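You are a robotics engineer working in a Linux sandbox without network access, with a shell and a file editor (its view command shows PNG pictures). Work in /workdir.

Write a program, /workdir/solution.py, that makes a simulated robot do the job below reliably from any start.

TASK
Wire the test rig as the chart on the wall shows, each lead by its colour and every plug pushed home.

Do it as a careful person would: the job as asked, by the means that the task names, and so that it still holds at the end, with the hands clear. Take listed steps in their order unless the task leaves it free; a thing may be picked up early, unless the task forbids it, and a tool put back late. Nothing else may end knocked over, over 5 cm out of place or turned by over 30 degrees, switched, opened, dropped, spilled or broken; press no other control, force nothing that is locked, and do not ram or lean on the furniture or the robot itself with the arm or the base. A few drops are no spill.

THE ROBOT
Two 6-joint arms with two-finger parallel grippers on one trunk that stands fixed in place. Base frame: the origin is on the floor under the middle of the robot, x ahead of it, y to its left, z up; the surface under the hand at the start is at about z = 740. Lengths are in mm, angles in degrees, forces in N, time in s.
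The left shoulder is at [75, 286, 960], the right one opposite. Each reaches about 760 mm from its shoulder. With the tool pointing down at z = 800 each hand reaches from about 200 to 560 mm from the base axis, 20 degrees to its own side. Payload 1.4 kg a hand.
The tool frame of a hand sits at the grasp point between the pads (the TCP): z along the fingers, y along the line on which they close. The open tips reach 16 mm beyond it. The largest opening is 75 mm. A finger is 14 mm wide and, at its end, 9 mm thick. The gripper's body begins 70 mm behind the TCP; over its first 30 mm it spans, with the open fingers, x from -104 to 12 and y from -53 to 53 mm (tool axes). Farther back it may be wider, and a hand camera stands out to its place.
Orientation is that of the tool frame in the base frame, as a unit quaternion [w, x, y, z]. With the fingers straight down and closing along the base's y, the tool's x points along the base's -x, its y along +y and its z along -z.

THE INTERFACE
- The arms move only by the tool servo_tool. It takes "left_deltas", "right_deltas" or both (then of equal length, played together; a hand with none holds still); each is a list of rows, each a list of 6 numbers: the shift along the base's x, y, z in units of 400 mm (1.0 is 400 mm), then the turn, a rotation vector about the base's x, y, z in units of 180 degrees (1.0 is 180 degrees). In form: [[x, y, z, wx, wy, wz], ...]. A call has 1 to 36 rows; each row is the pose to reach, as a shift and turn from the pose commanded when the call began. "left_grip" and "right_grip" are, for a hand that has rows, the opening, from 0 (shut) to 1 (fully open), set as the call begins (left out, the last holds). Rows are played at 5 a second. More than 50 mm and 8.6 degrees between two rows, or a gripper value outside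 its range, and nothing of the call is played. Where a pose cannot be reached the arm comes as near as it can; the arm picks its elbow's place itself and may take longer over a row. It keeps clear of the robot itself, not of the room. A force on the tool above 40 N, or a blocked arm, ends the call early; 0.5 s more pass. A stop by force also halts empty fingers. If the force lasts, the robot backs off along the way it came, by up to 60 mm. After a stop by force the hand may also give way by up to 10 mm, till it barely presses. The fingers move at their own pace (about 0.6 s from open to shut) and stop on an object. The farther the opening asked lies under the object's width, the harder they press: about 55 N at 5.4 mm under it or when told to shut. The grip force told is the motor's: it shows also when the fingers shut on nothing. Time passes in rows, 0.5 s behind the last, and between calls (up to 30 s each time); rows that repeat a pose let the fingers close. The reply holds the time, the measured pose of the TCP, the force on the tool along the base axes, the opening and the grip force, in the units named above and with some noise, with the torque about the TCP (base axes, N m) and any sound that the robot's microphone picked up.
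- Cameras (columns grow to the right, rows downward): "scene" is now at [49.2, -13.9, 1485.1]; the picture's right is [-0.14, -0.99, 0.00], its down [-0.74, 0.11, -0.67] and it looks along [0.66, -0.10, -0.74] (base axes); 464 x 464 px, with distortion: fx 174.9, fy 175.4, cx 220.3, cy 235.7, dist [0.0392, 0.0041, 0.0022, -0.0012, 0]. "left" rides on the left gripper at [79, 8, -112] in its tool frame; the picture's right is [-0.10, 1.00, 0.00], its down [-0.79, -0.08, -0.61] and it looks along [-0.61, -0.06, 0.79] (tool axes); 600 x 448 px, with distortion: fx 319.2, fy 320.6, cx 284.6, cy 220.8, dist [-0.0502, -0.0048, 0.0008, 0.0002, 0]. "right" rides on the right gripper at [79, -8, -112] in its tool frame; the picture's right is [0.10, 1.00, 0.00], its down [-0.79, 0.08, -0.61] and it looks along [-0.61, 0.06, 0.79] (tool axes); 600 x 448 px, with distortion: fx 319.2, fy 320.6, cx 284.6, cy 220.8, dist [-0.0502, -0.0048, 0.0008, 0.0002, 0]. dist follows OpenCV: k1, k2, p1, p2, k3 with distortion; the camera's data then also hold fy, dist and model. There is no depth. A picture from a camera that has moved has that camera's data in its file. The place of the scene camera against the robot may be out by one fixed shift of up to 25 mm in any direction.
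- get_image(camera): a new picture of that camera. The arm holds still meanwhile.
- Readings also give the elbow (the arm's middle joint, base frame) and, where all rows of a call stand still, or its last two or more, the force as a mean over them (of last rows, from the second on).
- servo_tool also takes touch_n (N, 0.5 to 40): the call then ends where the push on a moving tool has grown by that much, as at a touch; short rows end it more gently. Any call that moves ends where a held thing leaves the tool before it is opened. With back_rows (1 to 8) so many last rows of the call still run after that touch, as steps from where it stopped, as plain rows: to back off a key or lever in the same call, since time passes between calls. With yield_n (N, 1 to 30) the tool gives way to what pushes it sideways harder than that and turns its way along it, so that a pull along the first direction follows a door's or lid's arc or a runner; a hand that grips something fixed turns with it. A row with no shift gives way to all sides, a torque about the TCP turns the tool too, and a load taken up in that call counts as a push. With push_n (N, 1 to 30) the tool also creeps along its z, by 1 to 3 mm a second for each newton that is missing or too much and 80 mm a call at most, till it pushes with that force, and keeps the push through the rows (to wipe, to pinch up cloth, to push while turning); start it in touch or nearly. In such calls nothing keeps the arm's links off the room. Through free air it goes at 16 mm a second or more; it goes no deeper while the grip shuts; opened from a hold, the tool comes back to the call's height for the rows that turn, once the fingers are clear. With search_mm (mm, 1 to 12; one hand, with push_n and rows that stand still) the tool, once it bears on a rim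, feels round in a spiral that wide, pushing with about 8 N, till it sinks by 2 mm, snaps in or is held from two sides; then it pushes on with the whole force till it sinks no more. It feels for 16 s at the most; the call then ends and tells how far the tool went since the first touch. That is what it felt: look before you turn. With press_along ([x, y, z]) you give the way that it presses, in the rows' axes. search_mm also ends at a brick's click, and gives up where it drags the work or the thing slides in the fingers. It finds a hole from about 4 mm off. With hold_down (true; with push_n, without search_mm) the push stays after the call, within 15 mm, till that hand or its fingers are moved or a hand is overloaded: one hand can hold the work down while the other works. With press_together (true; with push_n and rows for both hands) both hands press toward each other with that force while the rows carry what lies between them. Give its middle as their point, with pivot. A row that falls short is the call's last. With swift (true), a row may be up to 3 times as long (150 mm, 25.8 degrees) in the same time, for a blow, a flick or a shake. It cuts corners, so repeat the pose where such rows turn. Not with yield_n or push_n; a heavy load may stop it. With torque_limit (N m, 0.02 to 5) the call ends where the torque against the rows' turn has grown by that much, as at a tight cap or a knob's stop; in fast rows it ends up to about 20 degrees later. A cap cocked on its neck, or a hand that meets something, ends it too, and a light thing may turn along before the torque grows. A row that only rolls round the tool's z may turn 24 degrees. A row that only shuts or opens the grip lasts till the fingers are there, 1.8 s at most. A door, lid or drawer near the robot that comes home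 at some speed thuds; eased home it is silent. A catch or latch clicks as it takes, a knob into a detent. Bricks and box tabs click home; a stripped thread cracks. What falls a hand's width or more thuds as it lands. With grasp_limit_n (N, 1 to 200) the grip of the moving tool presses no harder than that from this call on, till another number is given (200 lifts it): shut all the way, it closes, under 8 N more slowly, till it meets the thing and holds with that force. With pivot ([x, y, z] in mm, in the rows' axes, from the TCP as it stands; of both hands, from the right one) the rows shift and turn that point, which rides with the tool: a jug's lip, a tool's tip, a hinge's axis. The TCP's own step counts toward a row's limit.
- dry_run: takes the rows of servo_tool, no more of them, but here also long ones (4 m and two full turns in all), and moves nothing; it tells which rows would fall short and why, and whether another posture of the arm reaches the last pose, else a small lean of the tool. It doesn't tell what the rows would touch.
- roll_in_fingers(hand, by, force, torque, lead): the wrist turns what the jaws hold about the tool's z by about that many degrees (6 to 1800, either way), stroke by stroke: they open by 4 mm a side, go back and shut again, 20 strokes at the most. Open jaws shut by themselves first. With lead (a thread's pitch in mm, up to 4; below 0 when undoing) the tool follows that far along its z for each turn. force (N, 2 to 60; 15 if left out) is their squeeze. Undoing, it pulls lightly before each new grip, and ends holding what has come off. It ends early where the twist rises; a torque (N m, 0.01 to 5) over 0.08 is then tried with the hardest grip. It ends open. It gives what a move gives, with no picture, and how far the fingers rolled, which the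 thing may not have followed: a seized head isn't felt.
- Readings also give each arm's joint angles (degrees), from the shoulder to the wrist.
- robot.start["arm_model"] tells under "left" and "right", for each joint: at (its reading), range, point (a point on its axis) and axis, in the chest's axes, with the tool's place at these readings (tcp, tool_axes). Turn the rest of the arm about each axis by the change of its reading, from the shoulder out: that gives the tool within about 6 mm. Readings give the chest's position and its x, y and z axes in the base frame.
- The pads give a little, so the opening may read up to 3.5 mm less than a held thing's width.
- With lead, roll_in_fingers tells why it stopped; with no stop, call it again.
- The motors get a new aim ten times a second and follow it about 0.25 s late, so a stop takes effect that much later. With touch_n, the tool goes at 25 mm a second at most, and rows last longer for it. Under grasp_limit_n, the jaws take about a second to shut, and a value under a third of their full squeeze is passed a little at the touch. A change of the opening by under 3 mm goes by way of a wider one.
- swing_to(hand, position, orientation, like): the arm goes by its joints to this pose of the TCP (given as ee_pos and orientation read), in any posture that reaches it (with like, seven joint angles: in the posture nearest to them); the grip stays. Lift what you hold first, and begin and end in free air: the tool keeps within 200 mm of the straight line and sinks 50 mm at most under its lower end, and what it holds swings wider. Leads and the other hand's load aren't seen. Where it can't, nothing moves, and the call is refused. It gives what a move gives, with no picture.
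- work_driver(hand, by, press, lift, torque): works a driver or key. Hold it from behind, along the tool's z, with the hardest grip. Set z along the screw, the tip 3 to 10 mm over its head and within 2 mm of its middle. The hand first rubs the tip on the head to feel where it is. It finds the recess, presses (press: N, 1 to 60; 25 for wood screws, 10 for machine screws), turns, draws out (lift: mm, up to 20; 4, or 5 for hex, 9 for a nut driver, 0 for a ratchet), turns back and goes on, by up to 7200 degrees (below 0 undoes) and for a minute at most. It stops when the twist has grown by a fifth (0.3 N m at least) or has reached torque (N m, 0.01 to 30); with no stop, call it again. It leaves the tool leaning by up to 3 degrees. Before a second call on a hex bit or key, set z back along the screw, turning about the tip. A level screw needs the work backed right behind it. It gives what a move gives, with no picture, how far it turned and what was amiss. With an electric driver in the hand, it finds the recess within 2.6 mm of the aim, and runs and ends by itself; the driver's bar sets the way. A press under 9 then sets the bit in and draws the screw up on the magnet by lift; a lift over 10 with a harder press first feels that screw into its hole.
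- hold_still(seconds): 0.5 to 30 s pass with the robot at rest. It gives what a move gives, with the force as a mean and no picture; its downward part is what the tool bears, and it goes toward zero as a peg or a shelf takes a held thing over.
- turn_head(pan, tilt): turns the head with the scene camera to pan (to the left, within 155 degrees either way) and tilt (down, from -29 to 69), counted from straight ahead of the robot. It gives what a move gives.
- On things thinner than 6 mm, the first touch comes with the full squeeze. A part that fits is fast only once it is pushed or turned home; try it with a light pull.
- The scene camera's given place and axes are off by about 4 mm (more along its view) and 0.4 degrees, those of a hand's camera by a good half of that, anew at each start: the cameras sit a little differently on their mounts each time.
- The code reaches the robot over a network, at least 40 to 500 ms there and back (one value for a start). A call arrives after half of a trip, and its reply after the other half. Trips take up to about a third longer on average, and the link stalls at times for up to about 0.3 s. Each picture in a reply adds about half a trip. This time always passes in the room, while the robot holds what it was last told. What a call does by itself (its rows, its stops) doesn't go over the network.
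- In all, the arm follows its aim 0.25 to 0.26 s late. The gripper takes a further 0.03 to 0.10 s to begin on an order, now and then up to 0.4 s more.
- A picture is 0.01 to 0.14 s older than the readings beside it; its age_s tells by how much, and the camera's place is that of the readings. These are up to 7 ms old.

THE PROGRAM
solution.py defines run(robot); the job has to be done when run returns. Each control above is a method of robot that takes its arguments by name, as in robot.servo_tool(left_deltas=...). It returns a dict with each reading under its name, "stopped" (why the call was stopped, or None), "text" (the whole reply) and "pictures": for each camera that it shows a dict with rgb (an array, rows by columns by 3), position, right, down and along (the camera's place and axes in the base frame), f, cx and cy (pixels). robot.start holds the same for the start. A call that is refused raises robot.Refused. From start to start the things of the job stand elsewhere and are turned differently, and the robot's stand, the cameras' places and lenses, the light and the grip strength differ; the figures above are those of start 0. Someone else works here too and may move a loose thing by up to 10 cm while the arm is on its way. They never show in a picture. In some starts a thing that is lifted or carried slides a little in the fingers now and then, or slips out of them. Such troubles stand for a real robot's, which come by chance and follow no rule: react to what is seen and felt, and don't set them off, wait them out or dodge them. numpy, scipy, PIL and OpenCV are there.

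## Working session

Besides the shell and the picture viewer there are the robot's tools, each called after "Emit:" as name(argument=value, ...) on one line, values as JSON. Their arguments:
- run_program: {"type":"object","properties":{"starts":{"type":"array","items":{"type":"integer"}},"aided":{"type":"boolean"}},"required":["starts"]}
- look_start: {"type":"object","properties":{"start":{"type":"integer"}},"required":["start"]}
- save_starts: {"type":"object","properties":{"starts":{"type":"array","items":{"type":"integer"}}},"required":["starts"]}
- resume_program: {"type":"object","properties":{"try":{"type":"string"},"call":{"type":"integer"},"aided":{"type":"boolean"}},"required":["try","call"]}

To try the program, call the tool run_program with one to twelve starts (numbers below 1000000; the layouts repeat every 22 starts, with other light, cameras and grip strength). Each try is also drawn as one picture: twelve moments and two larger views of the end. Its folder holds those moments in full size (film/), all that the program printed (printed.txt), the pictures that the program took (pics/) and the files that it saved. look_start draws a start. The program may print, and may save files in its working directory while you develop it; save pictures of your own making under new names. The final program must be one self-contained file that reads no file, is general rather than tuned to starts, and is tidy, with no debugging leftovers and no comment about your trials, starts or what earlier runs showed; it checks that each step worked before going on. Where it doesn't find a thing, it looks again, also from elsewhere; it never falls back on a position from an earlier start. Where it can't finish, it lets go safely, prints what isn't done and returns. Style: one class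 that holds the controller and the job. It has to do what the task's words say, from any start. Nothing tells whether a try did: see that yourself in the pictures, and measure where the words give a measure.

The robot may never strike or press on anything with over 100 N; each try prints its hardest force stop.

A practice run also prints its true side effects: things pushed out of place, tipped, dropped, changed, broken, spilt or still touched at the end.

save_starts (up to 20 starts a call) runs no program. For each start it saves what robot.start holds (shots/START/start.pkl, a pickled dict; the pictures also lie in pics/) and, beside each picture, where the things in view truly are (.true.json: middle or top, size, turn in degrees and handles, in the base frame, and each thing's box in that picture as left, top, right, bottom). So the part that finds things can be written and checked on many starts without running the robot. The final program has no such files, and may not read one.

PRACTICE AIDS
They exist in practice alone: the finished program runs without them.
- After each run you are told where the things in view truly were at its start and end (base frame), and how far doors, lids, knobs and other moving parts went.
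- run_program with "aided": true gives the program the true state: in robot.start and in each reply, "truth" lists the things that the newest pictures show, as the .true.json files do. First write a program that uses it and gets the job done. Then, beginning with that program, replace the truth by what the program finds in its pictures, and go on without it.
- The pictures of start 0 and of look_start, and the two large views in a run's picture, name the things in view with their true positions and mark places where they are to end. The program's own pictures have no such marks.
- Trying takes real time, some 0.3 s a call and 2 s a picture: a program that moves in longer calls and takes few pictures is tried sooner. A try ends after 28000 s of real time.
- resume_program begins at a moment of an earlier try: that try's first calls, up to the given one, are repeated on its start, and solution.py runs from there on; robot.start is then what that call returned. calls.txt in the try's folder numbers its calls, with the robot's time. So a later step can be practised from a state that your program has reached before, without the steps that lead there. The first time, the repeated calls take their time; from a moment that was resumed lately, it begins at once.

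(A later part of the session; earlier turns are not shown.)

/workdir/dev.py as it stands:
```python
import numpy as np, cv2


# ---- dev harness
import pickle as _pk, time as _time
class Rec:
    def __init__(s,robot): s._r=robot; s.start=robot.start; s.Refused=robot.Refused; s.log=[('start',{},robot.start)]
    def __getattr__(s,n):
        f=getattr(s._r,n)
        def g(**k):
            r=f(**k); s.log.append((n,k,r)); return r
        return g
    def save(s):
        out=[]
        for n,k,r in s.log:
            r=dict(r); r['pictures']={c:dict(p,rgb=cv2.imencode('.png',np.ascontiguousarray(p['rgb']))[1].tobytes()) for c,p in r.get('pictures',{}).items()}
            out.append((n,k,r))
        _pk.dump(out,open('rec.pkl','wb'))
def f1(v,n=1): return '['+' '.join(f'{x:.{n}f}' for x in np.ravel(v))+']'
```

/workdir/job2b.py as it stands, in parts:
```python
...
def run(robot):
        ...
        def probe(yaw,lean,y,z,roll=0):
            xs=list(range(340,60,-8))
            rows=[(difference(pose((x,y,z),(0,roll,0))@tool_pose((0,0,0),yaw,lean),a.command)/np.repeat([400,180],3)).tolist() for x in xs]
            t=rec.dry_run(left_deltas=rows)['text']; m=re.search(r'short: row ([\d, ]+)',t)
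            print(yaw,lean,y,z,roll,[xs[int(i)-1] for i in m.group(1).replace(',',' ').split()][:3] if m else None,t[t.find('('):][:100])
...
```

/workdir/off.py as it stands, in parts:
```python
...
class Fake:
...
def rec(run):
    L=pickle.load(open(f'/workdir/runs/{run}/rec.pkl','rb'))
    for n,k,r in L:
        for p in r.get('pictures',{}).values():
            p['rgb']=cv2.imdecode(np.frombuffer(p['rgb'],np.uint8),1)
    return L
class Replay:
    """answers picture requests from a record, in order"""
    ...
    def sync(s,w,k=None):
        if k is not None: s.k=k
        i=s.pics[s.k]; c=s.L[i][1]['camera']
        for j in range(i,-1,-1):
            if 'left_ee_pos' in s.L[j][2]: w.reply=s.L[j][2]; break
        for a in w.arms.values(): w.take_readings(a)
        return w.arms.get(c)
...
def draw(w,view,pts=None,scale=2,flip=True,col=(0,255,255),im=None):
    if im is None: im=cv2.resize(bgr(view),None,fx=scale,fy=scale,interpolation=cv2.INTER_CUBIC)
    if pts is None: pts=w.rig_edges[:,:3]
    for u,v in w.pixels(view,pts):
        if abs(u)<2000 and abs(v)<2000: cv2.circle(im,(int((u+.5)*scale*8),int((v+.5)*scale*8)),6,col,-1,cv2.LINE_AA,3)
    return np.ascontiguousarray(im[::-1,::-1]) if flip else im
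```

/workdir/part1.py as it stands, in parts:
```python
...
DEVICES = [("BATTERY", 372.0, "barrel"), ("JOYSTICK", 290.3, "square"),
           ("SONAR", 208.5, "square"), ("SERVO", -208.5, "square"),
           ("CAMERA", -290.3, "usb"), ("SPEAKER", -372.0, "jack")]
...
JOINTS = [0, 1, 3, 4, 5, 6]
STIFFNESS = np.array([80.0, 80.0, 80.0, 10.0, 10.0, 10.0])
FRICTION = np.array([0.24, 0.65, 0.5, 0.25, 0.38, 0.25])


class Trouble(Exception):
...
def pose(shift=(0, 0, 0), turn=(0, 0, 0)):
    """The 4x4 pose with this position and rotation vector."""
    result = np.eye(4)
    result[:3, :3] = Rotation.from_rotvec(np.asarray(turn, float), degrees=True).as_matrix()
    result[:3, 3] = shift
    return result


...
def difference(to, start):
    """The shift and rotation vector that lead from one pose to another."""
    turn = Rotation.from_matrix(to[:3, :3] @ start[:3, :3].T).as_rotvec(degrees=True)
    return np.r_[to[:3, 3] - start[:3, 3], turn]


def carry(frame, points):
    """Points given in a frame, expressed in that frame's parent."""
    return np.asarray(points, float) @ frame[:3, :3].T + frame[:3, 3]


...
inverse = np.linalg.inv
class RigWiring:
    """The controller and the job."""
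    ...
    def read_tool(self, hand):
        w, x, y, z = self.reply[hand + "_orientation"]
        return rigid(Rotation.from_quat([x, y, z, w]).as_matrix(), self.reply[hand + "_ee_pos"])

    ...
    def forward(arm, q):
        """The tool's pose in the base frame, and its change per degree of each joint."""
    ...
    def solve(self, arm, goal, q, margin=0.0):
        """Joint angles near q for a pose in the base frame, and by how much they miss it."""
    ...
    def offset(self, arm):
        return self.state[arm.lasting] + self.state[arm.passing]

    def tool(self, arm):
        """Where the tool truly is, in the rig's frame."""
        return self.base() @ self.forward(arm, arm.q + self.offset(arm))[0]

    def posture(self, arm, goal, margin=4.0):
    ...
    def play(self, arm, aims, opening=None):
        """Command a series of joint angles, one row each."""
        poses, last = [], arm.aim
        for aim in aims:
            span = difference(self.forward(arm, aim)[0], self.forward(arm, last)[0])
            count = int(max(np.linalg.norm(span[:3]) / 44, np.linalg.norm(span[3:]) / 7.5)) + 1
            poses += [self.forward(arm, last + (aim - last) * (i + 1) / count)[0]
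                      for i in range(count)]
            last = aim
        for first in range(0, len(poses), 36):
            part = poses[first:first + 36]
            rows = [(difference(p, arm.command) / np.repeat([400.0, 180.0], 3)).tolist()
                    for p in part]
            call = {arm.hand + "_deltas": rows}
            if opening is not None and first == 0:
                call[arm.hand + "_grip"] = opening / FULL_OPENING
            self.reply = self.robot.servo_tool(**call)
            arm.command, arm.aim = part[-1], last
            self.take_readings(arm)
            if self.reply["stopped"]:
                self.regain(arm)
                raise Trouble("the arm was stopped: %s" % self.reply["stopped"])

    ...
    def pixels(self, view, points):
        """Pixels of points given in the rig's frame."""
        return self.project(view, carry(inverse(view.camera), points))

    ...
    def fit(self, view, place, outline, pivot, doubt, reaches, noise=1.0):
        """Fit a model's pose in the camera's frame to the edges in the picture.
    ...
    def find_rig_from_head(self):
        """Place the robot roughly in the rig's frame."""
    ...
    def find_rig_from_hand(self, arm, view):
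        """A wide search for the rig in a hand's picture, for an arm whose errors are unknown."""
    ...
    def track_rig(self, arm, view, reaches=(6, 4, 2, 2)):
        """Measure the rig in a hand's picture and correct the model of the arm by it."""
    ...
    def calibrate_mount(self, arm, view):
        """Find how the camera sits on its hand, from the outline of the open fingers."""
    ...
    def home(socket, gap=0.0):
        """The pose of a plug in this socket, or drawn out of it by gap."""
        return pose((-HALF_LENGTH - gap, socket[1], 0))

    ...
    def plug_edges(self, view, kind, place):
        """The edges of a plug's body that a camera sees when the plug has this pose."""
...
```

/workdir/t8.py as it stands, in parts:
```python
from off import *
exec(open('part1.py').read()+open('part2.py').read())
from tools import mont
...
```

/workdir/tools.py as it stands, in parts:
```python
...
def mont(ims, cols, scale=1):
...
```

```bash
cd /workdir; sed 's/, (\[4[0-9][0-9].0, -.*//' runs/018_start0/printed.txt | cut -c1-260 | tail -n +10
```

```text
[3.7 -1.2 -0.9 0.0 0.2 0.1]
      truth [([534.0, 107.0, 781.0], -89.0, 91)
  F 4 [5.7 -0.2 0.4 -0.0 -0.2 0.2] effort [4.2 -0.1 -0.4] [-2.5, 0.8, -0.5] [-0.6 -0.5 -0.9 -4.2 1.0 -0.1] [] False
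      truth [([535.0, 108.0, 782.0], -89.0, 91)
  F 7 [7.6 0.9 1.2 -0.3 -0.4 0.3] effort [6.0 0.1 0.6] [-5.7, 0.4, -1.6] [-0.8 -0.7 -2.0 -7.1 2.2 -0.1] [] False
      truth [([536.0, 108.0, 782.0], -89.0, 91)
  F 9 [10.6 1.2 2.0 -0.7 -1.0 0.5] effort [6.4 0.4 2.3] [-5.8, -0.9, -2.8] [-1.0 -1.2 -2.3 -8.7 3.0 -0.0] [] False
      truth [([538.0, 108.0, 781.0], -89.0, 92)
  F 11 [13.1 2.0 2.4 -0.9 -1.3 0.7] effort [9.2 0.2 1.8] [-10.0, 0.3, -3.5] [-1.3 -1.5 -2.6 -11.4 3.5 -0.0] [] False
      truth [([540.0, 108.0, 781.0], -89.0, 92)
the arm was stopped: stopped in row 5 (left hand): the arm was blocked; the commanded pose is now the measured one
clock: 57.1
left_ee_pos: [522.3, 104.4, 795.5]
left_orientation: [0.405, -0.032, 0.913, -0.024]
left_ft_force: [-0.9, 0.1, -0.6]
left_torque: [0.07, 0.06, -0.04]
left_grip_width: 15.3
left_finger_force: 55.2
left_joint angles: [27.2, 37.8, 0.0, 110.4, -13.1, 108.8, 23.3]
left_elbow: [222.0, 217.8, 1169.1]
right_ee_pos: [248.5, -475.3, 1007.9]
right_orientation: [-0.001, 0.002, 1.0, -0.008]
right_ft_force: [0.5, 0.4, -0.3]
right_torque: [-0.01, -0.03, 0.01]
right_grip_width: 74.8
right_finger_force: 0.1
right_joint angles: [-36.6, 4.0, 0.0, 94.2, 81.4, 90.8, -36.4]
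right_elbow: [91.2, -323.2, 1223.6]
left joints allow a turn about the tool's z of: [140.0, -90.0]
chest position: [0.0, 0.1, 960.1]
chest axes: [[1.0, 0.0, 0.0], [0.0, 1.0, 0.0], [0.0, 0.0, 1.0]]
head pan, tilt: [0.0, 55.0]
stops so far: 1
stopped in row 5 (left hand): the arm was blocked; the commanded pose is now the measured one
  F 0 [11.1 0.1 -0.0 -1.0 -1.0 0.3] effort [0.0 0.0 -0.1] [-0.2, -1.2, 0.4] [-0.0 0.1 -0.0 -0.0 0.1 0.1] [] False
      truth [([541.0, 108.0, 781.0], -89.0, 92)
  F -4 [9.3 -2.7 -0.8 -0.9 -0.8 -0.1] effort [-3.0 0.2 -1.1] [5.4, -1.4, 0.5] [0.2 0.5 0.8 4.3 -1.1 -0.0] [] False
      truth [([541.0, 108.0, 781.0], -89.0, 92)
  F -7 [7.5 -3.9 -1.6 -0.9 -0.6 -0.3] effort [-6.4 0.1 -0.5] [6.7, -1.2, 0.4] [0.8 0.8 1.6 7.3 -2.0 0.1] [] False
      truth [([540.0, 108.0, 781.0], -89.0, 92)
  F -10 [-43.6 8.5 -37.9 3.3 9.7 -1.9] effort [-0.2 -0.7 -2.4] [-2.1, 1.9, 2.5] [0.4 1.4 -0.3 2.0 -1.6 0.1] [] False
      truth [([488.0, 120.0, 749.0], -91.0, 82)
  F -13 [-60.3 7.9 -41.0 4.3 12.4 -3.3] effort [-6.8 -0.0 -3.4] [5.2, -1.1, 5.6] [1.0 2.5 2.3 10.2 -3.6 -0.2] [] False
      truth [([475.0, 120.0, 749.0], -92.0, 80)
  F 0 [-55.4 9.8 -37.8 4.2 11.6 -2.7] effort [-1.7 -0.2 1.0] [-0.3, 1.3, 2.5] [0.3 0.1 0.1 0.6 -0.4 -0.1] [] False
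      truth [([476.0, 120.0, 749.0], -92.0, 80)
  F 10 [2.5 6.3 4.1 0.2 -0.7 0.8] effort [-3.4 0.6 4.2] [-2.2, 0.5, -2.1] [0.3 -0.7 -0.6 0.0 0.7 0.3] [] False
      truth [([531.0, 113.0, 785.0], -89.0, 92)
  F 15 [7.2 8.9 8.0 -0.1 -1.6 1.6] effort [13.2 -0.0 1.3] [-16.4, 1.1, -0.3] [-1.7 -1.7 -3.5 -15.9 4.6 0.1] [] False
      truth [([533.0, 114.0, 786.0], -89.0, 92)
the arm was stopped: stopped in row 5 (left hand): the arm was blocked; the commanded pose is now the measured one
      truth [([532.0, 121.0, 748.0], -85.0, 96)
      truth [([532.0, 121.0, 748.0], -85.0, 96)
-90 0 0 752 0 [204, 196, 188] (row 18: the arm would meet the robot's body; short by 4.0 mm and 0.0 degrees; no clear posture reac
-90 -15 0 752 0 [204, 196, 188] (row 18: the arm would meet the robot's body; short by 4.0 mm and 0.0 degrees; no clear posture reac
-90 20 0 752 0 [196, 188, 180] (row 19: the arm would meet the robot's body; short by 10.0 mm and 0.0 degrees; no clear posture rea
90 0 0 752 0 [340, 332, 324] (row 1: joint 6 at its end (1 is at the shoulder); short by 35.0 mm and 13.0 degrees; no clear postu
90 -15 0 752 0 [340, 332, 324] (row 1: joint 6 at its end (1 is at the shoulder); short by 25.0 mm and 9.0 degrees; no clear postur
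90 20 0 752 0 [340, 332, 324] (row 1: joint 6 at its end (1 is at the shoulder); short by 52.0 mm and 20.0 degrees; no clear postu
-90 0 150 752 0 [204, 196, 188] (row 18: the arm would meet the robot's body; short by 4.0 mm and 0.0 degrees; no clear posture reac
-90 -15 150 752 0 [204, 196, 188] (row 18: the arm would meet the robot's body; short by 4.0 mm and 0.0 degrees; no clear posture reac
-90 20 150 752 0 [196, 188, 180] (row 19: the arm would meet the robot's body; short by 10.0 mm and 0.0 degrees; no clear posture rea
90 0 150 752 0 [260, 252, 244] (row 11: joint 6 at its end (1 is at the shoulder); short by 9.0 mm and 0.0 degrees; no clear postur
90 -15 150 752 0 [204, 196, 188] (row 18: the arm would meet the robot's body; short by 4.0 mm and 0.0 degrees; no clear posture reac
90 20 150 752 0 [340, 332, 324] (row 1: joint 6 at its end (1 is at the shoulder); short by 11.0 mm and 6.0 degrees; no clear postur
-90 0 300 752 0 [204, 196, 188] (row 18: the arm would meet the robot's body; short by 4.0 mm and 0.0 degrees; no clear posture reac
-90 -15 300 752 0 [204, 196, 188] (row 18: the arm would meet the robot's body; short by 4.0 mm and 0.0 degrees; no clear posture reac
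-90 20 300 752 0 [196, 188, 180] (row 19: the arm would meet the robot's body; short by 10.0 mm and 0.0 degrees; no clear posture rea
90 0 300 752 0 [204, 196, 188] (row 18: the arm would meet the robot's body; short by 4.0 mm and 0.0 degrees; no clear posture reac
90 -15 300 752 0 [204, 196, 188] (row 18: the arm would meet the robot's body; short by 4.0 mm and 0.0 degrees; no clear posture reac
90 20 300 752 0 [196, 188, 180] (row 19: the arm would meet the robot's body; short by 11.0 mm and 0.0 degrees; no clear posture rea
-90 0 400 752 0 [204, 196, 188] (row 18: the arm would meet the robot's body; short by 4.0 mm and 0.0 degrees; no clear posture reac
-90 -15 400 752 0 [204, 196, 188] (row 18: the arm would meet the robot's body; short by 4.0 mm and 0.0 degrees; no clear posture reac
-90 20 400 752 0 [276, 268, 260] (row 9: joint 6 at its end (1 is at the shoulder); short by 9.0 mm and 0.0 degrees; no clear posture
90 0 400 752 0 [196, 188, 180] (row 19: the arm would meet the robot's body; short by 10.0 mm and 0.0 degrees; no clear posture rea
90 -15 400 752 0 [196, 188, 180] (row 19: the arm would meet the robot's body; short by 9.0 mm and 0.0 degrees; no clear posture reac
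90 20 400 752 0 [196, 188, 180] (row 19: the arm would meet the robot's body; short by 10.0 mm and 0.0 degrees; no clear posture rea
-90 0 100 770 0 [196, 188, 180] (row 19: the arm would meet the robot's body; short by 9.0 mm and 0.0 degrees; no clear posture reac
0 0 100 770 0 [156, 148, 140] (row 24: the arm would meet the robot's body; short by 12.0 mm and 0.0 degrees; no clear posture rea
0 45 100 770 0 [308, 300, 292] (row 5: the arm would meet the robot's body; short by 5.0 mm and 0.0 degrees; no clear posture reach
-90 0 100 790 0 [188, 180, 172] (row 20: the arm would meet the robot's body; short by 6.0 mm and 0.0 degrees; no clear posture reac
0 0 100 790 0 [156, 148, 140] (row 24: the arm would meet the robot's body; short by 10.0 mm and 0.0 degrees; no clear posture rea
0 45 100 790 0 [308, 300, 292] (row 5: the arm would meet the robot's body; short by 6.0 mm and 0.0 degrees; no clear posture reach
-90 0 100 810 0 [188, 180, 172] (row 20: the arm would meet the robot's body; short by 4.0 mm and 0.0 degrees; no clear posture reac
0 0 100 810 0 [156, 148, 140] (row 24: the arm would meet the robot's body; short by 9.0 mm and 0.0 degrees; no clear posture reac
0 45 100 810 0 [308, 300, 292] (row 5: the arm would meet the robot's body; short by 6.0 mm and 0.0 degrees; no clear posture reach
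-90 0 100 830 0 [180, 172, 164] (row 21: the arm would meet the robot's body; short by 7.0 mm and 0.0 degrees; no clear posture reac
0 0 100 830 0 [156, 148, 140] (row 24: the arm would meet the robot's body; short by 8.0 mm and 0.0 degrees; no clear posture reac
0 45 100 830 0 [308, 300, 292] (row 5: the arm would meet the robot's body; short by 6.0 mm and 0.0 degrees; no clear posture reach
-90 0 100 850 0 [172, 164, 156] (row 22: the arm would meet the robot's body; short by 6.0 mm and 0.0 degrees; no clear posture reac
0 0 100 850 0 [156, 148, 140] (row 24: the arm would meet the robot's body; short by 7.0 mm and 0.0 degrees; no clear posture reac
0 45 100 850 0 [156, 148, 140] (row 24: the arm would meet the robot's body; short by 10.0 mm and 0.0 degrees; no clear posture rea
-90 0 100 880 0 None h
0 0 100 880 0 None h
0 45 100 880 0 [100, 92, 84] (row 31: the arm would meet the robot's body; short by 6.0 mm and 0.0 degrees; no clear posture reac
-90 0 100 920 0 None h
0 0 100 920 0 None h
0 45 100 920 0 [100, 92, 84] (row 31: the arm would meet the robot's body; short by 6.0 mm and 0.0 degrees; no clear posture reac
-90 0 100 752 10 [188, 180, 172] (row 20: the arm would meet the robot's body; short by 4.0 mm and 0.0 degrees; no clear posture reac
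90 0 350 752 10 [188, 180, 172] (row 20: the arm would meet the robot's body; short by 6.0 mm and 0.0 degrees; no clear posture reac
-90 0 100 752 20 [172, 164, 156] (row 22: the arm would meet the robot's body; short by 8.0 mm and 0.0 degrees; no clear posture reac
90 0 350 752 20 [172, 164, 156] (row 22: the arm would meet the robot's body; short by 9.0 mm and 0.0 degrees; no clear posture reac
-90 0 100 752 30 [164, 156, 148] (row 23: the arm would meet the robot's body; short by 6.0 mm and 0.0 degrees; no clear posture reac
90 0 350 752 30 [164, 156, 148] (row 23: the arm would meet the robot's body; short by 7.0 mm and 0.0 degrees; no clear posture reac
-120 0 100 752 0 [228, 220, 212] (row 15: the arm would meet the robot's body; short by 7.0 mm and 0.0 degrees; no clear posture reac
-105 0 100 752 0 [212, 204, 196] (row 17: the arm would meet the robot's body; short by 8.0 mm and 0.0 degrees; no clear posture reac
-75 0 100 752 0 [196, 188, 180] (row 19: the arm would meet the robot's body; short by 4.0 mm and 0.0 degrees; no clear posture reac
-60 0 100 752 0 [188, 180, 172] (row 20: the arm would meet the robot's body; short by 6.0 mm and 0.0 degrees; no clear posture reac
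-45 0 100 752 0 [180, 172, 164] (row 21: the arm would meet the robot's body; short by 8.0 mm and 0.0 degrees; no clear posture reac
-30 0 100 752 0 [172, 164, 156] (row 22: the arm would meet the robot's body; short by 10.0 mm and 0.0 degrees; no clear posture rea
120 0 350 752 0 [228, 220, 212] (row 15: the arm would meet the robot's body; short by 8.0 mm and 0.0 degrees; no clear posture reac
105 0 350 752 0 [220, 212, 204] (row 16: the arm would meet the robot's body; short by 3.0 mm and 0.0 degrees; no clear posture reac
75 0 350 752 0 [196, 188, 180] (row 19: the arm would meet the robot's body; short by 6.0 mm and 0.0 degrees; no clear posture reac
60 0 350 752 0 [188, 180, 172] (row 20: the arm would meet the robot's body; short by 6.0 mm and 0.0 degrees; no clear posture reac
45 0 350 752 0 [180, 172, 164] (row 21: the arm would meet the robot's body; short by 9.0 mm and 0.0 degrees; no clear posture reac
30 0 350 752 0 [188, 180, 172] (row 20: the arm would meet the robot's body; short by 7.0 mm and 0.0 degrees; no clear posture reac
-90 0 100 752 0 [212, 204, 196] (row 17: the arm would meet the robot's body; short by 7.0 mm and 0.0 degrees; no clear posture reac
-90 20 100 752 0 [212, 204, 196] (row 17: the arm would meet the robot's body; short by 7.0 mm and 0.0 degrees; no clear posture reac
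```

```bash
cd /workdir && cat > t9.py <<'EOF'
from off import *
exec(open('part1.py').read())
from dev import f1
for run in sys.argv[1:]:
    L=rec(run); w=RigWiring(Fake(L[0][2])); a=w.arms['left']; cmd=a.command; last=None
    print(run)
    for i,(n,k,r) in enumerate(L):
        if n!='servo_tool' or 'left_deltas' not in k: continue
        d=np.array(k['left_deltas'][-1])*np.repeat([400,180],3)
        new=pose(cmd[:3,3]+d[:3],d[3:])@pose(-cmd[:3,3])@cmd
        w.reply=r; T=w.read_tool('left'); e=difference(new,T)
        if np.linalg.norm(e[:3])>20 or r['stopped']:
            ep=difference(new,last); q=w.solve(a,new,np.array(r['left_joint angles'])[JOINTS])[0]
            print(i,len(k['left_deltas']),'err',f1(e),round(np.linalg.norm(e[:3])),round(np.linalg.norm(e[3:]),1),'vs prev',round(np.linalg.norm(ep[:3])),round(np.linalg.norm(ep[3:]),1),'q',f1(q),r['left_ft_force'],r['left_torque'],(r['stopped'] or '')[:18])
        cmd=T if r['stopped'] else new; last=T
EOF
python t9.py 011_start0 012_start0 013_start0 014_start0 017_start0 018_start0 | cut -c1-220
```

```text
011_start0
012_start0
31 5 err [21.7 -2.3 15.0 -1.5 -4.7 1.0] 26 5.0 vs prev 27 5.0 q [24.9 41.0 95.0 5.4 105.1 24.1] [-7.1, 1.9, -1.1] [-0.01, -0.02, 0.02] 
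32 5 err [31.2 -3.1 22.4 -2.1 -6.9 1.6] 39 7.4 vs prev 39 7.5 q [24.7 40.9 94.5 3.6 105.6 24.1] [-5.9, 0.4, -1.3] [0.04, 0.15, 0.04] 
33 5 err [38.9 -3.4 31.4 -2.5 -9.0 2.1] 50 9.6 vs prev 52 9.9 q [24.5 40.8 94.0 1.9 106.1 24.1] [-6.8, 0.3, -1.4] [0.04, 0.22, 0.07] 
34 5 err [50.3 -4.0 42.7 -3.3 -11.9 2.6] 66 12.6 vs prev 69 12.9 q [24.1 41.0 92.7 -0.3 106.8 24.0] [-11.0, 1.8, -1.7] [-0.07, -0.04, 0.04] 
35 5 err [64.4 -4.1 54.7 -4.1 -15.1 3.5] 85 16.0 vs prev 85 15.9 q [23.6 41.2 91.3 -2.4 107.4 23.8] [-19.1, 4.1, 0.3] [-0.15, -0.2, 0.0] 
36 5 err [75.1 -4.2 67.0 -5.1 -18.2 4.3] 101 19.4 vs prev 101 19.3 q [23.3 41.0 90.9 -4.8 108.1 23.8] [-15.6, 1.8, -0.4] [-0.1, -0.34, 0.02] 
37 5 err [41.6 -3.3 31.5 -2.7 -9.3 2.0] 52 9.9 vs prev 51 9.4 q [24.2 41.7 92.3 2.6 105.9 23.8] [-9.7, 1.9, 0.3] [-0.12, -0.29, -0.01] 
48 5 err [21.6 -1.5 14.8 -1.4 -4.8 1.0] 26 5.1 vs prev 27 5.1 q [25.0 40.5 96.5 3.6 105.4 23.9] [-6.2, 1.3, -0.3] [0.01, -0.1, 0.03] 
49 5 err [30.2 -2.1 23.3 -1.8 -7.0 1.6] 38 7.4 vs prev 39 7.6 q [24.7 40.4 95.9 1.8 106.0 23.9] [-4.7, 0.5, -1.7] [0.03, 0.2, 0.02] 
50 5 err [38.9 -4.1 31.6 -2.4 -9.0 2.1] 50 9.6 vs prev 52 9.8 q [24.6 40.6 94.9 0.3 106.5 24.0] [-8.3, 0.7, -1.9] [-0.04, 0.1, 0.02] 
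51 5 err [49.9 -4.6 42.9 -3.2 -11.9 2.7] 66 12.6 vs prev 69 12.8 q [24.2 40.7 93.8 -1.9 107.2 23.9] [-11.6, 3.7, -1.3] [-0.15, -0.17, -0.05] 
52 5 err [63.8 -4.6 54.7 -4.2 -15.0 3.5] 84 16.0 vs prev 85 15.9 q [23.8 40.9 92.5 -4.0 107.8 23.7] [-14.8, 3.0, -0.5] [-0.11, -0.06, -0.03] 
53 5 err [74.1 -4.7 67.1 -5.1 -18.1 4.2] 100 19.3 vs prev 101 19.3 q [23.5 40.7 92.0 -6.4 108.5 23.7] [-15.7, 2.7, -1.0] [-0.13, -0.18, -0.02] 
54 5 err [41.1 -3.9 31.5 -2.7 -9.3 2.0] 52 9.9 vs prev 50 9.4 q [24.3 41.4 93.5 0.9 106.4 23.7] [-8.8, 1.1, 0.9] [-0.11, -0.13, -0.05] 
65 5 err [21.6 -1.7 14.4 -1.5 -4.8 0.9] 26 5.2 vs prev 26 5.2 q [25.0 40.7 95.2 5.3 105.2 24.2] [-1.5, -1.1, -0.6] [0.05, 0.11, 0.01] 
66 5 err [31.1 -2.6 22.0 -2.1 -7.1 1.5] 38 7.5 vs prev 39 7.6 q [24.8 40.6 94.8 3.5 105.7 24.2] [-5.4, -0.3, -0.6] [0.05, 0.13, -0.02] 
67 5 err [40.0 -3.2 29.0 -2.6 -9.2 2.1] 49 9.8 vs prev 50 10.0 q [24.5 40.7 94.3 1.5 106.2 24.1] [-9.1, 1.1, -0.3] [0.01, 0.2, -0.02] 
68 5 err [48.2 -4.0 41.2 -3.0 -11.5 2.5] 64 12.1 vs prev 67 13.1 q [24.2 40.6 93.5 -0.8 106.9 24.1] [-10.4, 1.4, -0.7] [-0.08, -0.08, -0.02] 
69 5 err [64.1 -4.5 53.3 -4.2 -15.1 3.5] 83 16.0 vs prev 84 15.4 q [23.7 41.2 91.5 -2.6 107.5 23.8] [-16.4, 3.5, -1.2] [-0.09, -0.24, 0.0] 
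70 5 err [75.1 -4.4 65.4 -5.2 -18.2 4.3] 100 19.3 vs prev 100 19.3 q [23.4 41.0 91.0 -5.0 108.2 23.8] [-18.8, 3.5, 0.6] [-0.21, -0.38, 0.01] 
71 5 err [41.9 -3.3 30.3 -2.7 -9.4 2.1] 52 10.0 vs prev 50 9.5 q [24.2 41.7 92.4 2.3 106.0 23.8] [-8.8, 2.0, 1.8] [-0.02, -0.09, -0.04] 
82 5 err [20.7 -1.6 13.9 -1.4 -4.8 0.9] 25 5.0 vs prev 26 5.1 q [25.0 41.1 95.2 5.0 105.2 24.2] [-8.5, 2.8, 0.2] [-0.02, 0.03, 0.05] 
83 5 err [30.3 -2.5 21.5 -2.0 -6.8 1.4] 37 7.3 vs prev 38 7.5 q [24.7 41.1 94.5 3.3 105.7 24.1] [-7.2, 1.4, -0.7] [0.0, 0.16, 0.0] 
84 5 err [38.8 -3.4 30.6 -2.5 -9.1 1.9] 49 9.6 vs prev 52 9.8 q [24.4 41.0 93.7 1.8 106.2 24.0] [-8.3, 1.3, -3.5] [0.0, 0.14, 0.06] 
85 5 err [51.7 -4.2 42.5 -3.2 -11.9 2.8] 67 12.7 vs prev 68 12.9 q [24.0 41.1 92.5 -0.3 106.8 23.9] [-10.5, 1.2, 0.0] [-0.05, 0.0, 0.05] 
86 5 err [64.5 -4.3 54.2 -4.2 -15.3 3.5] 84 16.3 vs prev 85 16.0 q [23.7 41.1 91.5 -2.6 107.5 23.9] [-16.2, 3.3, -0.3] [-0.12, -0.26, 0.0] 
87 5 err [74.8 -4.3 66.6 -5.1 -18.4 4.2] 100 19.6 vs prev 101 19.6 q [23.4 40.9 91.0 -5.0 108.2 23.8] [-18.0, 4.2, -0.4] [-0.14, -0.35, -0.07] 
88 5 err [41.7 -3.6 31.2 -2.7 -9.5 2.0] 52 10.1 vs prev 50 9.7 q [24.2 41.6 92.5 2.3 106.1 23.9] [-9.4, 1.4, 0.5] [-0.17, -0.27, 0.02] 
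99 5 err [20.9 -1.5 15.7 -1.3 -4.7 1.0] 26 5.0 vs prev 27 5.1 q [25.5 40.6 96.1 4.2 105.7 24.5] [-5.1, 2.3, 0.7] [-0.05, -0.05, 0.03] 
100 5 err [30.4 -2.3 22.8 -1.8 -7.0 1.5] 38 7.3 vs prev 39 7.4 q [25.3 40.4 95.6 2.4 106.2 24.4] [-6.6, 1.3, 0.1] [0.0, -0.02, 0.01] 
108 5 err [21.1 -1.5 15.5 -1.3 -4.9 1.1] 26 5.2 vs prev 27 5.4 q [25.1 40.0 96.4 4.3 105.6 24.2] [-3.5, 0.1, -1.3] [-0.02, 0.09, 0.02] 
109 5 err [30.9 -2.4 22.9 -1.9 -7.1 1.6] 39 7.6 vs prev 39 7.7 q [24.9 39.9 95.8 2.6 106.1 24.1] [-4.8, 0.8, -0.5] [0.01, 0.12, -0.02] 
110 5 err [39.3 -2.9 28.7 -2.6 -9.3 2.1] 49 9.9 vs prev 49 10.0 q [24.6 40.2 95.4 0.4 106.6 24.1] [-4.8, 0.5, -0.5] [0.02, 0.29, 0.02] 
111 5 err [47.5 -3.6 42.0 -3.2 -11.4 2.5] 63 12.1 vs prev 66 13.2 q [24.3 40.2 94.5 -1.9 107.3 24.0] [-7.5, 0.7, -2.4] [-0.03, 0.14, -0.01] 
112 5 err [63.6 -3.8 54.1 -4.2 -14.7 3.5] 84 15.7 vs prev 84 15.4 q [23.7 40.9 92.4 -3.7 107.8 23.8] [-15.9, 4.0, -0.6] [-0.21, -0.37, -0.04] 
113 5 err [74.5 -3.7 66.3 -5.1 -17.9 4.2] 100 19.1 vs prev 100 19.0 q [23.4 40.7 91.8 -6.1 108.5 23.7] [-19.6, 3.4, -0.5] [-0.2, -0.39, -0.07] 
114 5 err [41.6 -3.1 30.8 -2.7 -9.4 2.2] 52 10.1 vs prev 50 9.3 q [24.2 41.4 93.3 1.2 106.4 23.7] [-12.8, 3.9, -0.2] [-0.16, -0.25, -0.03] 
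125 5 err [20.7 -1.2 15.6 -1.4 -4.7 1.0] 26 5.0 vs prev 27 5.1 q [25.2 40.2 97.1 2.7 105.9 24.0] [-6.0, 2.6, -1.1] [-0.05, 0.05, 0.01] 
126 5 err [29.8 -2.5 23.4 -1.9 -6.9 1.7] 38 7.3 vs prev 39 7.5 q [24.9 40.1 96.5 1.0 106.5 24.0] [-7.2, 1.1, -1.6] [0.04, 0.12, 0.07] 
127 5 err [38.7 -3.0 31.4 -2.5 -8.9 2.0] 50 9.5 vs prev 51 9.8 q [24.7 40.2 95.8 -0.7 106.9 23.9] [-7.3, 0.2, -1.3] [0.08, 0.18, -0.01] 
128 5 err [48.8 -3.3 42.9 -3.1 -11.5 2.6] 65 12.2 vs prev 68 12.8 q [24.3 40.2 94.8 -2.9 107.6 23.9] [-7.0, 1.8, -2.7] [-0.14, 0.04, -0.01] 
129 5 err [63.1 -3.6 55.0 -4.3 -14.9 3.5] 84 15.9 vs prev 84 15.5 q [23.8 40.5 93.3 -4.9 108.2 23.7] [-17.0, 4.2, -0.2] [-0.25, -0.36, -0.12] 
130 5 err [73.4 -3.5 67.3 -5.3 -18.2 4.3] 100 19.4 vs prev 100 19.2 q [23.6 40.3 92.8 -7.3 108.9 23.7] [-16.0, 2.1, 0.5] [-0.05, -0.34, -0.07] 
131 5 err [40.5 -3.1 31.8 -2.8 -9.3 2.2] 52 10.0 vs prev 50 9.6 q [24.4 41.0 94.3 -0.1 106.8 23.7] [-8.9, 0.9, 0.4] [-0.14, -0.31, -0.04] 
013_start0
31 5 err [27.9 -1.9 19.5 -1.7 -6.3 1.4] 34 6.7 vs prev 35 6.9 q [24.1 40.3 96.6 2.1 105.3 23.5] [-7.7, 2.2, 0.1] [0.02, -0.04, 0.03] 
42 5 err [26.9 -3.3 20.5 -1.7 -6.0 1.3] 34 6.4 vs prev 35 6.6 q [24.9 40.8 95.6 2.6 105.8 24.1] [-4.2, 1.4, -1.1] [0.02, 0.17, -0.03] 
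44 5 err [37.6 -4.0 31.2 -2.4 -8.7 2.0] 49 9.3 vs prev 51 9.6 q [24.6 40.7 94.8 0.3 106.5 24.1] [-7.8, 0.8, -2.4] [0.01, 0.03, 0.04] 
46 5 err [51.0 -4.3 42.3 -3.5 -11.7 2.7] 66 12.5 vs prev 68 12.5 q [24.2 41.0 93.5 -1.7 107.1 23.9] [-11.5, 4.2, -1.7] [-0.09, -0.19, -0.06] 
48 5 err [63.6 -4.9 54.3 -4.4 -15.1 3.5] 84 16.1 vs prev 84 15.8 q [23.8 41.0 92.5 -4.0 107.7 23.8] [-15.2, 2.8, 0.3] [-0.1, -0.31, -0.01] 
50 5 err [74.7 -4.7 66.6 -5.3 -18.1 4.1] 100 19.3 vs prev 101 19.4 q [23.5 40.9 91.8 -6.3 108.4 23.8] [-16.5, 1.9, 0.1] [-0.12, -0.34, 0.02] 
52 5 err [80.4 -4.4 72.9 -5.7 -19.7 4.7] 109 21.1 vs prev 109 20.9 q [23.3 40.9 91.4 -7.4 108.7 23.8] [-19.7, 3.6, -0.4] [-0.23, -0.36, -0.07] 
54 5 err [85.6 -4.2 79.4 -6.2 -21.3 4.9] 117 22.7 vs prev 117 22.7 q [23.2 40.8 91.1 -8.6 109.0 23.7] [-21.0, 3.6, -0.4] [-0.21, -0.36, 0.0] 
56 5 err [90.5 -4.0 86.0 -6.6 -22.8 5.2] 125 24.3 vs prev 125 24.3 q [23.0 40.7 90.7 -9.8 109.4 23.7] [-23.0, 3.9, 0.6] [-0.23, -0.45, -0.04] 
58 5 err [95.5 -3.6 92.6 -7.0 -24.3 5.7] 133 25.9 vs prev 133 25.9 q [22.9 40.7 90.4 -11.0 109.7 23.7] [-20.5, 2.7, -0.4] [-0.12, -0.45, 0.02] 
60 5 err [100.0 -3.2 99.4 -7.4 -25.7 6.1] 141 27.4 vs prev 141 27.6 q [22.7 40.6 90.1 -12.2 110.1 23.7] [-22.0, 2.7, 0.5] [-0.14, -0.44, 0.02] 
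62 5 err [109.2 -0.6 108.9 -8.1 -28.3 7.3] 154 30.3 vs prev 149 29.1 q [22.6 40.5 89.9 -13.4 110.4 23.7] [-1.1, 0.8, -2.2] [0.07, 0.07, 0.03] stopped in row 5 (
014_start0
017_start0
29 5 err [16.3 -1.2 14.2 -1.2 -4.1 1.2] 22 4.5 vs prev 25 4.9 q [26.9 37.3 107.2 -10.2 109.2 23.6] [-2.0, 0.7, -1.1] [0.03, 0.18, -0.03] 
31 5 err [34.0 -3.1 30.3 -2.4 -8.1 2.1] 46 8.7 vs prev 47 9.1 q [26.3 37.3 105.8 -13.3 110.1 23.5] [-4.1, 0.2, -0.9] [0.07, 0.24, 0.01] 
33 5 err [44.4 -3.6 41.9 -3.3 -10.4 2.9] 61 11.3 vs prev 63 11.8 q [25.9 37.3 104.9 -15.3 110.7 23.4] [-8.7, 2.0, -1.2] [0.03, 0.17, 0.11] 
35 5 err [52.2 -3.5 53.7 -4.2 -13.0 3.4] 75 14.1 vs prev 78 14.4 q [25.6 37.4 103.9 -17.3 111.2 23.3] [-13.3, 2.6, -0.9] [-0.12, 0.04, -0.02] 
37 5 err [63.5 -3.7 66.1 -5.2 -16.0 4.2] 92 17.3 vs prev 93 17.2 q [25.1 37.6 102.5 -19.3 111.7 23.1] [-15.6, 1.7, -1.2] [-0.06, 0.06, 0.07] 
39 5 err [71.1 -3.3 78.6 -6.0 -18.7 4.8] 106 20.2 vs prev 107 20.4 q [24.8 37.4 102.0 -21.5 112.3 23.1] [-14.7, 1.5, -2.3] [0.03, 0.32, 0.1] 
018_start0
29 5 err [21.8 -1.7 20.6 -1.9 -5.3 1.3] 30 5.8 vs prev 32 6.2 q [27.1 36.7 109.6 -15.8 110.6 23.2] [-2.5, 0.8, -0.5] [-0.01, 0.21, 0.0] 
31 5 err [37.3 -3.7 36.9 -3.0 -9.3 2.4] 53 10.1 vs prev 54 10.3 q [26.6 36.6 108.5 -18.9 111.5 23.1] [-5.7, 0.4, -1.6] [0.05, 0.22, -0.04] 
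33 5 err [45.3 -3.3 50.0 -3.8 -11.8 3.3] 68 12.8 vs prev 70 13.6 q [26.3 36.2 108.2 -21.5 112.2 23.2] [-5.8, -0.9, -2.8] [0.09, 0.34, -0.07] 
35 5 err [54.8 -2.9 63.0 -5.0 -14.8 4.1] 84 16.1 vs prev 85 16.5 q [25.8 36.2 107.7 -24.5 112.6 23.3] [-10.0, 0.3, -3.5] [0.02, 0.22, 0.03] 
37 5 err [67.3 0.1 78.4 -6.1 -18.2 5.4] 103 20.0 vs prev 100 19.6 q [25.3 36.1 107.1 -27.2 113.2 23.3] [-0.9, 0.1, -0.6] [0.07, 0.06, -0.04] stopped in row 5 (
40 5 err [-21.5 5.9 -18.5 1.9 5.3 -0.9] 29 5.7 vs prev 30 5.9 q [27.8 38.3 111.3 -8.8 107.7 23.3] [5.4, -1.4, 0.5] [0.08, -0.01, -0.04] 
42 5 err [-40.1 7.6 -31.2 3.2 9.3 -2.0] 51 10.0 vs prev 53 10.3 q [28.6 38.6 112.1 -5.5 106.7 23.4] [6.7, -1.2, 0.4] [-0.02, -0.18, -0.06] 
46 5 err [-67.5 18.9 -37.3 4.8 14.7 -2.6] 79 15.7 vs prev 94 18.8 q [30.6 39.0 116.6 8.9 103.0 22.9] [5.2, -1.1, 5.6] [-0.07, -0.36, 0.02] 
52 5 err [71.0 -3.4 85.9 -7.1 -20.0 5.5] 111 22.0 vs prev 117 23.1 q [25.5 34.1 108.6 -28.8 115.0 23.6] [-16.4, 1.1, -0.3] [0.01, 0.2, -0.02] 
54 5 err [95.0 0.6 118.1 -9.7 -27.5 8.4] 152 30.4 vs prev 140 28.0 q [24.8 33.7 107.7 -32.9 116.4 24.1] [-2.0, -0.3, -1.0] [0.05, 0.04, -0.03] stopped in row 5 (
```

```bash
cd /workdir && python - <<'EOF'
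s=open('part1.py').read()
s=s.replace("FRICTION = np.array([0.24, 0.65, 0.5, 0.25, 0.38, 0.25])\n","FRICTION = np.array([0.24, 0.65, 0.5, 0.25, 0.38, 0.25])\nFLEX = 0.05                           # the share of a joint's strain that its reading misses\n")
s=s.replace("""        return self.state[arm.lasting] + self.state[arm.passing]
""","""        return self.state[arm.lasting] + self.state[arm.passing]

    def angles(self, arm):
        \"\"\"Where the joints truly are.\"\"\"
        return arm.q + self.offset(arm) - FLEX * (arm.aim - arm.q)
""")
s=s.replace("self.forward(arm, arm.q + self.offset(arm))","self.forward(arm, self.angles(arm))")
open('part1.py','w').write(s)
EOF
grep -n "arm.q + self.offset" part1.py
cat > t10.py <<'EOF'
from off import *
exec(open('part1.py').read()+open('part2.py').read())
from dev import f1
from tools import mont
R=Replay('017_start0'); w=RigWiring(R); w.state[:4]=(-530,80,-778,0)
w.find_rig_from_head()
def look(k=None):
    a=R.sync(w,k); a.aim=a.q; return a,w.look(a)
a,v=look(); w.calibrate_mount(a,v)
a,v=look(); print(w.find_rig_from_hand(a,v))
a,v=look(); w.track_rig(a,v)
S=DEVICES[2]; w.plugged[S]='blue'; ims=[]
for k in (20,21,22):
    a,v=look(k); print(w.track_rig(a,v,(8,6,4,2,2)),v.rig.share,v.rig.count,f1(v.rig.change))
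    for g in (0,2,4,6):
        place=inverse(v.camera)@w.home(S,g)
        f=w.fit(v,place,lambda p:w.plug_edges(v,'square',p),place,np.diag(np.array([3,.3,.3,.5,.5,.5])**2),(3,2,2),0.7)
        print(g,f1(difference(v.camera@f.place,w.home(S))),round(f.share,2))
    P=v.camera@f.place
    im=draw(w,v,np.vstack([carry(P,w.plug_edges(v,'square',f.place)[:,:3]),w.rig_edges[:,:3]]),8,flip=False)
    u=(w.pixels(v,P[:3,3])*8).astype(int); ims.append(np.ascontiguousarray(im[u[1]-300:u[1]+300,u[0]-300:u[0]+300][::-1,::-1]))
cv2.imwrite('tmp/a.png',mont(ims,3))
EOF
python t10.py; python -c "
import json,glob
for f in glob.glob('shots/0/pics/*scene*.true.json'):
    d=json.load(open(f)); print(str(d)[:900])"
```

```text
200:        return arm.q + self.offset(arm) - FLEX * (arm.aim - arm.q)
324:        q = self.solve(arm, inverse(self.base()) @ goal, arm.q + self.offset(arm))[0]
332:        leverage = self.leverage(arm, arm.q + self.offset(arm), point)[:, :3]
True
True 0.7988165680473372 135 [-0.8 3.0 0.1 0.2 -0.5 0.3]
0 [-3.5 -0.2 0.4 -0.1 0.6 0.1] 0.85
2 [-3.6 -0.2 0.4 -0.1 0.5 0.1] 0.8
4 [-3.8 -0.1 0.5 -0.1 0.6 0.1] 0.87
6 [-3.9 -0.1 0.5 -0.1 0.6 0.1] 0.87
True 0.8483606557377049 207 [1.1 1.3 0.0 0.2 0.0 0.0]
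0 [-2.1 -0.4 0.1 -0.0 -0.2 0.1] 0.67
2 [-3.4 -0.4 0.1 0.0 0.1 0.1] 0.76
4 [-3.5 -0.4 0.1 0.0 0.1 0.1] 0.78
6 [-3.5 -0.4 0.1 0.0 0.1 0.1] 0.75
True 0.8604651162790697 185 [-0.4 -1.1 -0.2 0.1 0.0 -0.2]
0 [-2.9 -0.3 0.1 -0.1 -0.3 0.3] 0.53
2 [-3.6 -0.3 0.1 -0.1 -0.1 0.3] 0.63
4 [-3.6 -0.2 0.1 -0.1 -0.1 0.6] 0.67
6 [-3.7 -0.2 0.1 -0.1 -0.0 0.6] 0.69
{'time_s': 0.0, 'things': [{'name': 'red lead', 'centre': [342.0, 127.0, 743.0], 'corners': [[335.0, 281.0, 746.0], [349.0, -26.0, 746.0], [349.0, -26.0, 746.0], [335.0, 281.0, 746.0]], 'top_z': 746.0, 'box': [137, 302, 214, 320]}, {'name': 'red plug', 'centre': [334.0, 302.0, 746.0], 'size': [13.0, 13.0, 46.0], 'yaw': 2.0, 'tilt': 90, 'foot_top_z': [740.0, 753.0], 'box': [125, 318, 137, 323]}, {'name': 'red plug', 'centre': [350.0, -47.0, 746.0], 'size': [13.0, 13.0, 46.0], 'yaw': -178.0, 'tilt': 90, 'foot_top_z': [740.0, 753.0], 'box': [214, 300, 224, 304]}, {'name': 'yellow lead', 'centre': [383.0, 130.0, 743.0], 'corners': [[371.0, 283.0, 746.0], [396.0, -24.0, 746.0], [396.0, -24.0, 746.0], [371.0, 283.0, 746.0]], 'top_z': 746.0, 'box': [138, 292, 212, 311]}, {'name': 'yellow plug', 'centre': [369.0, 306.0, 746.0], 'size': [17.0, 13.0, 49.0], 'yaw': 5.0, 'tilt': 90, 'foot_top_z': [7
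```

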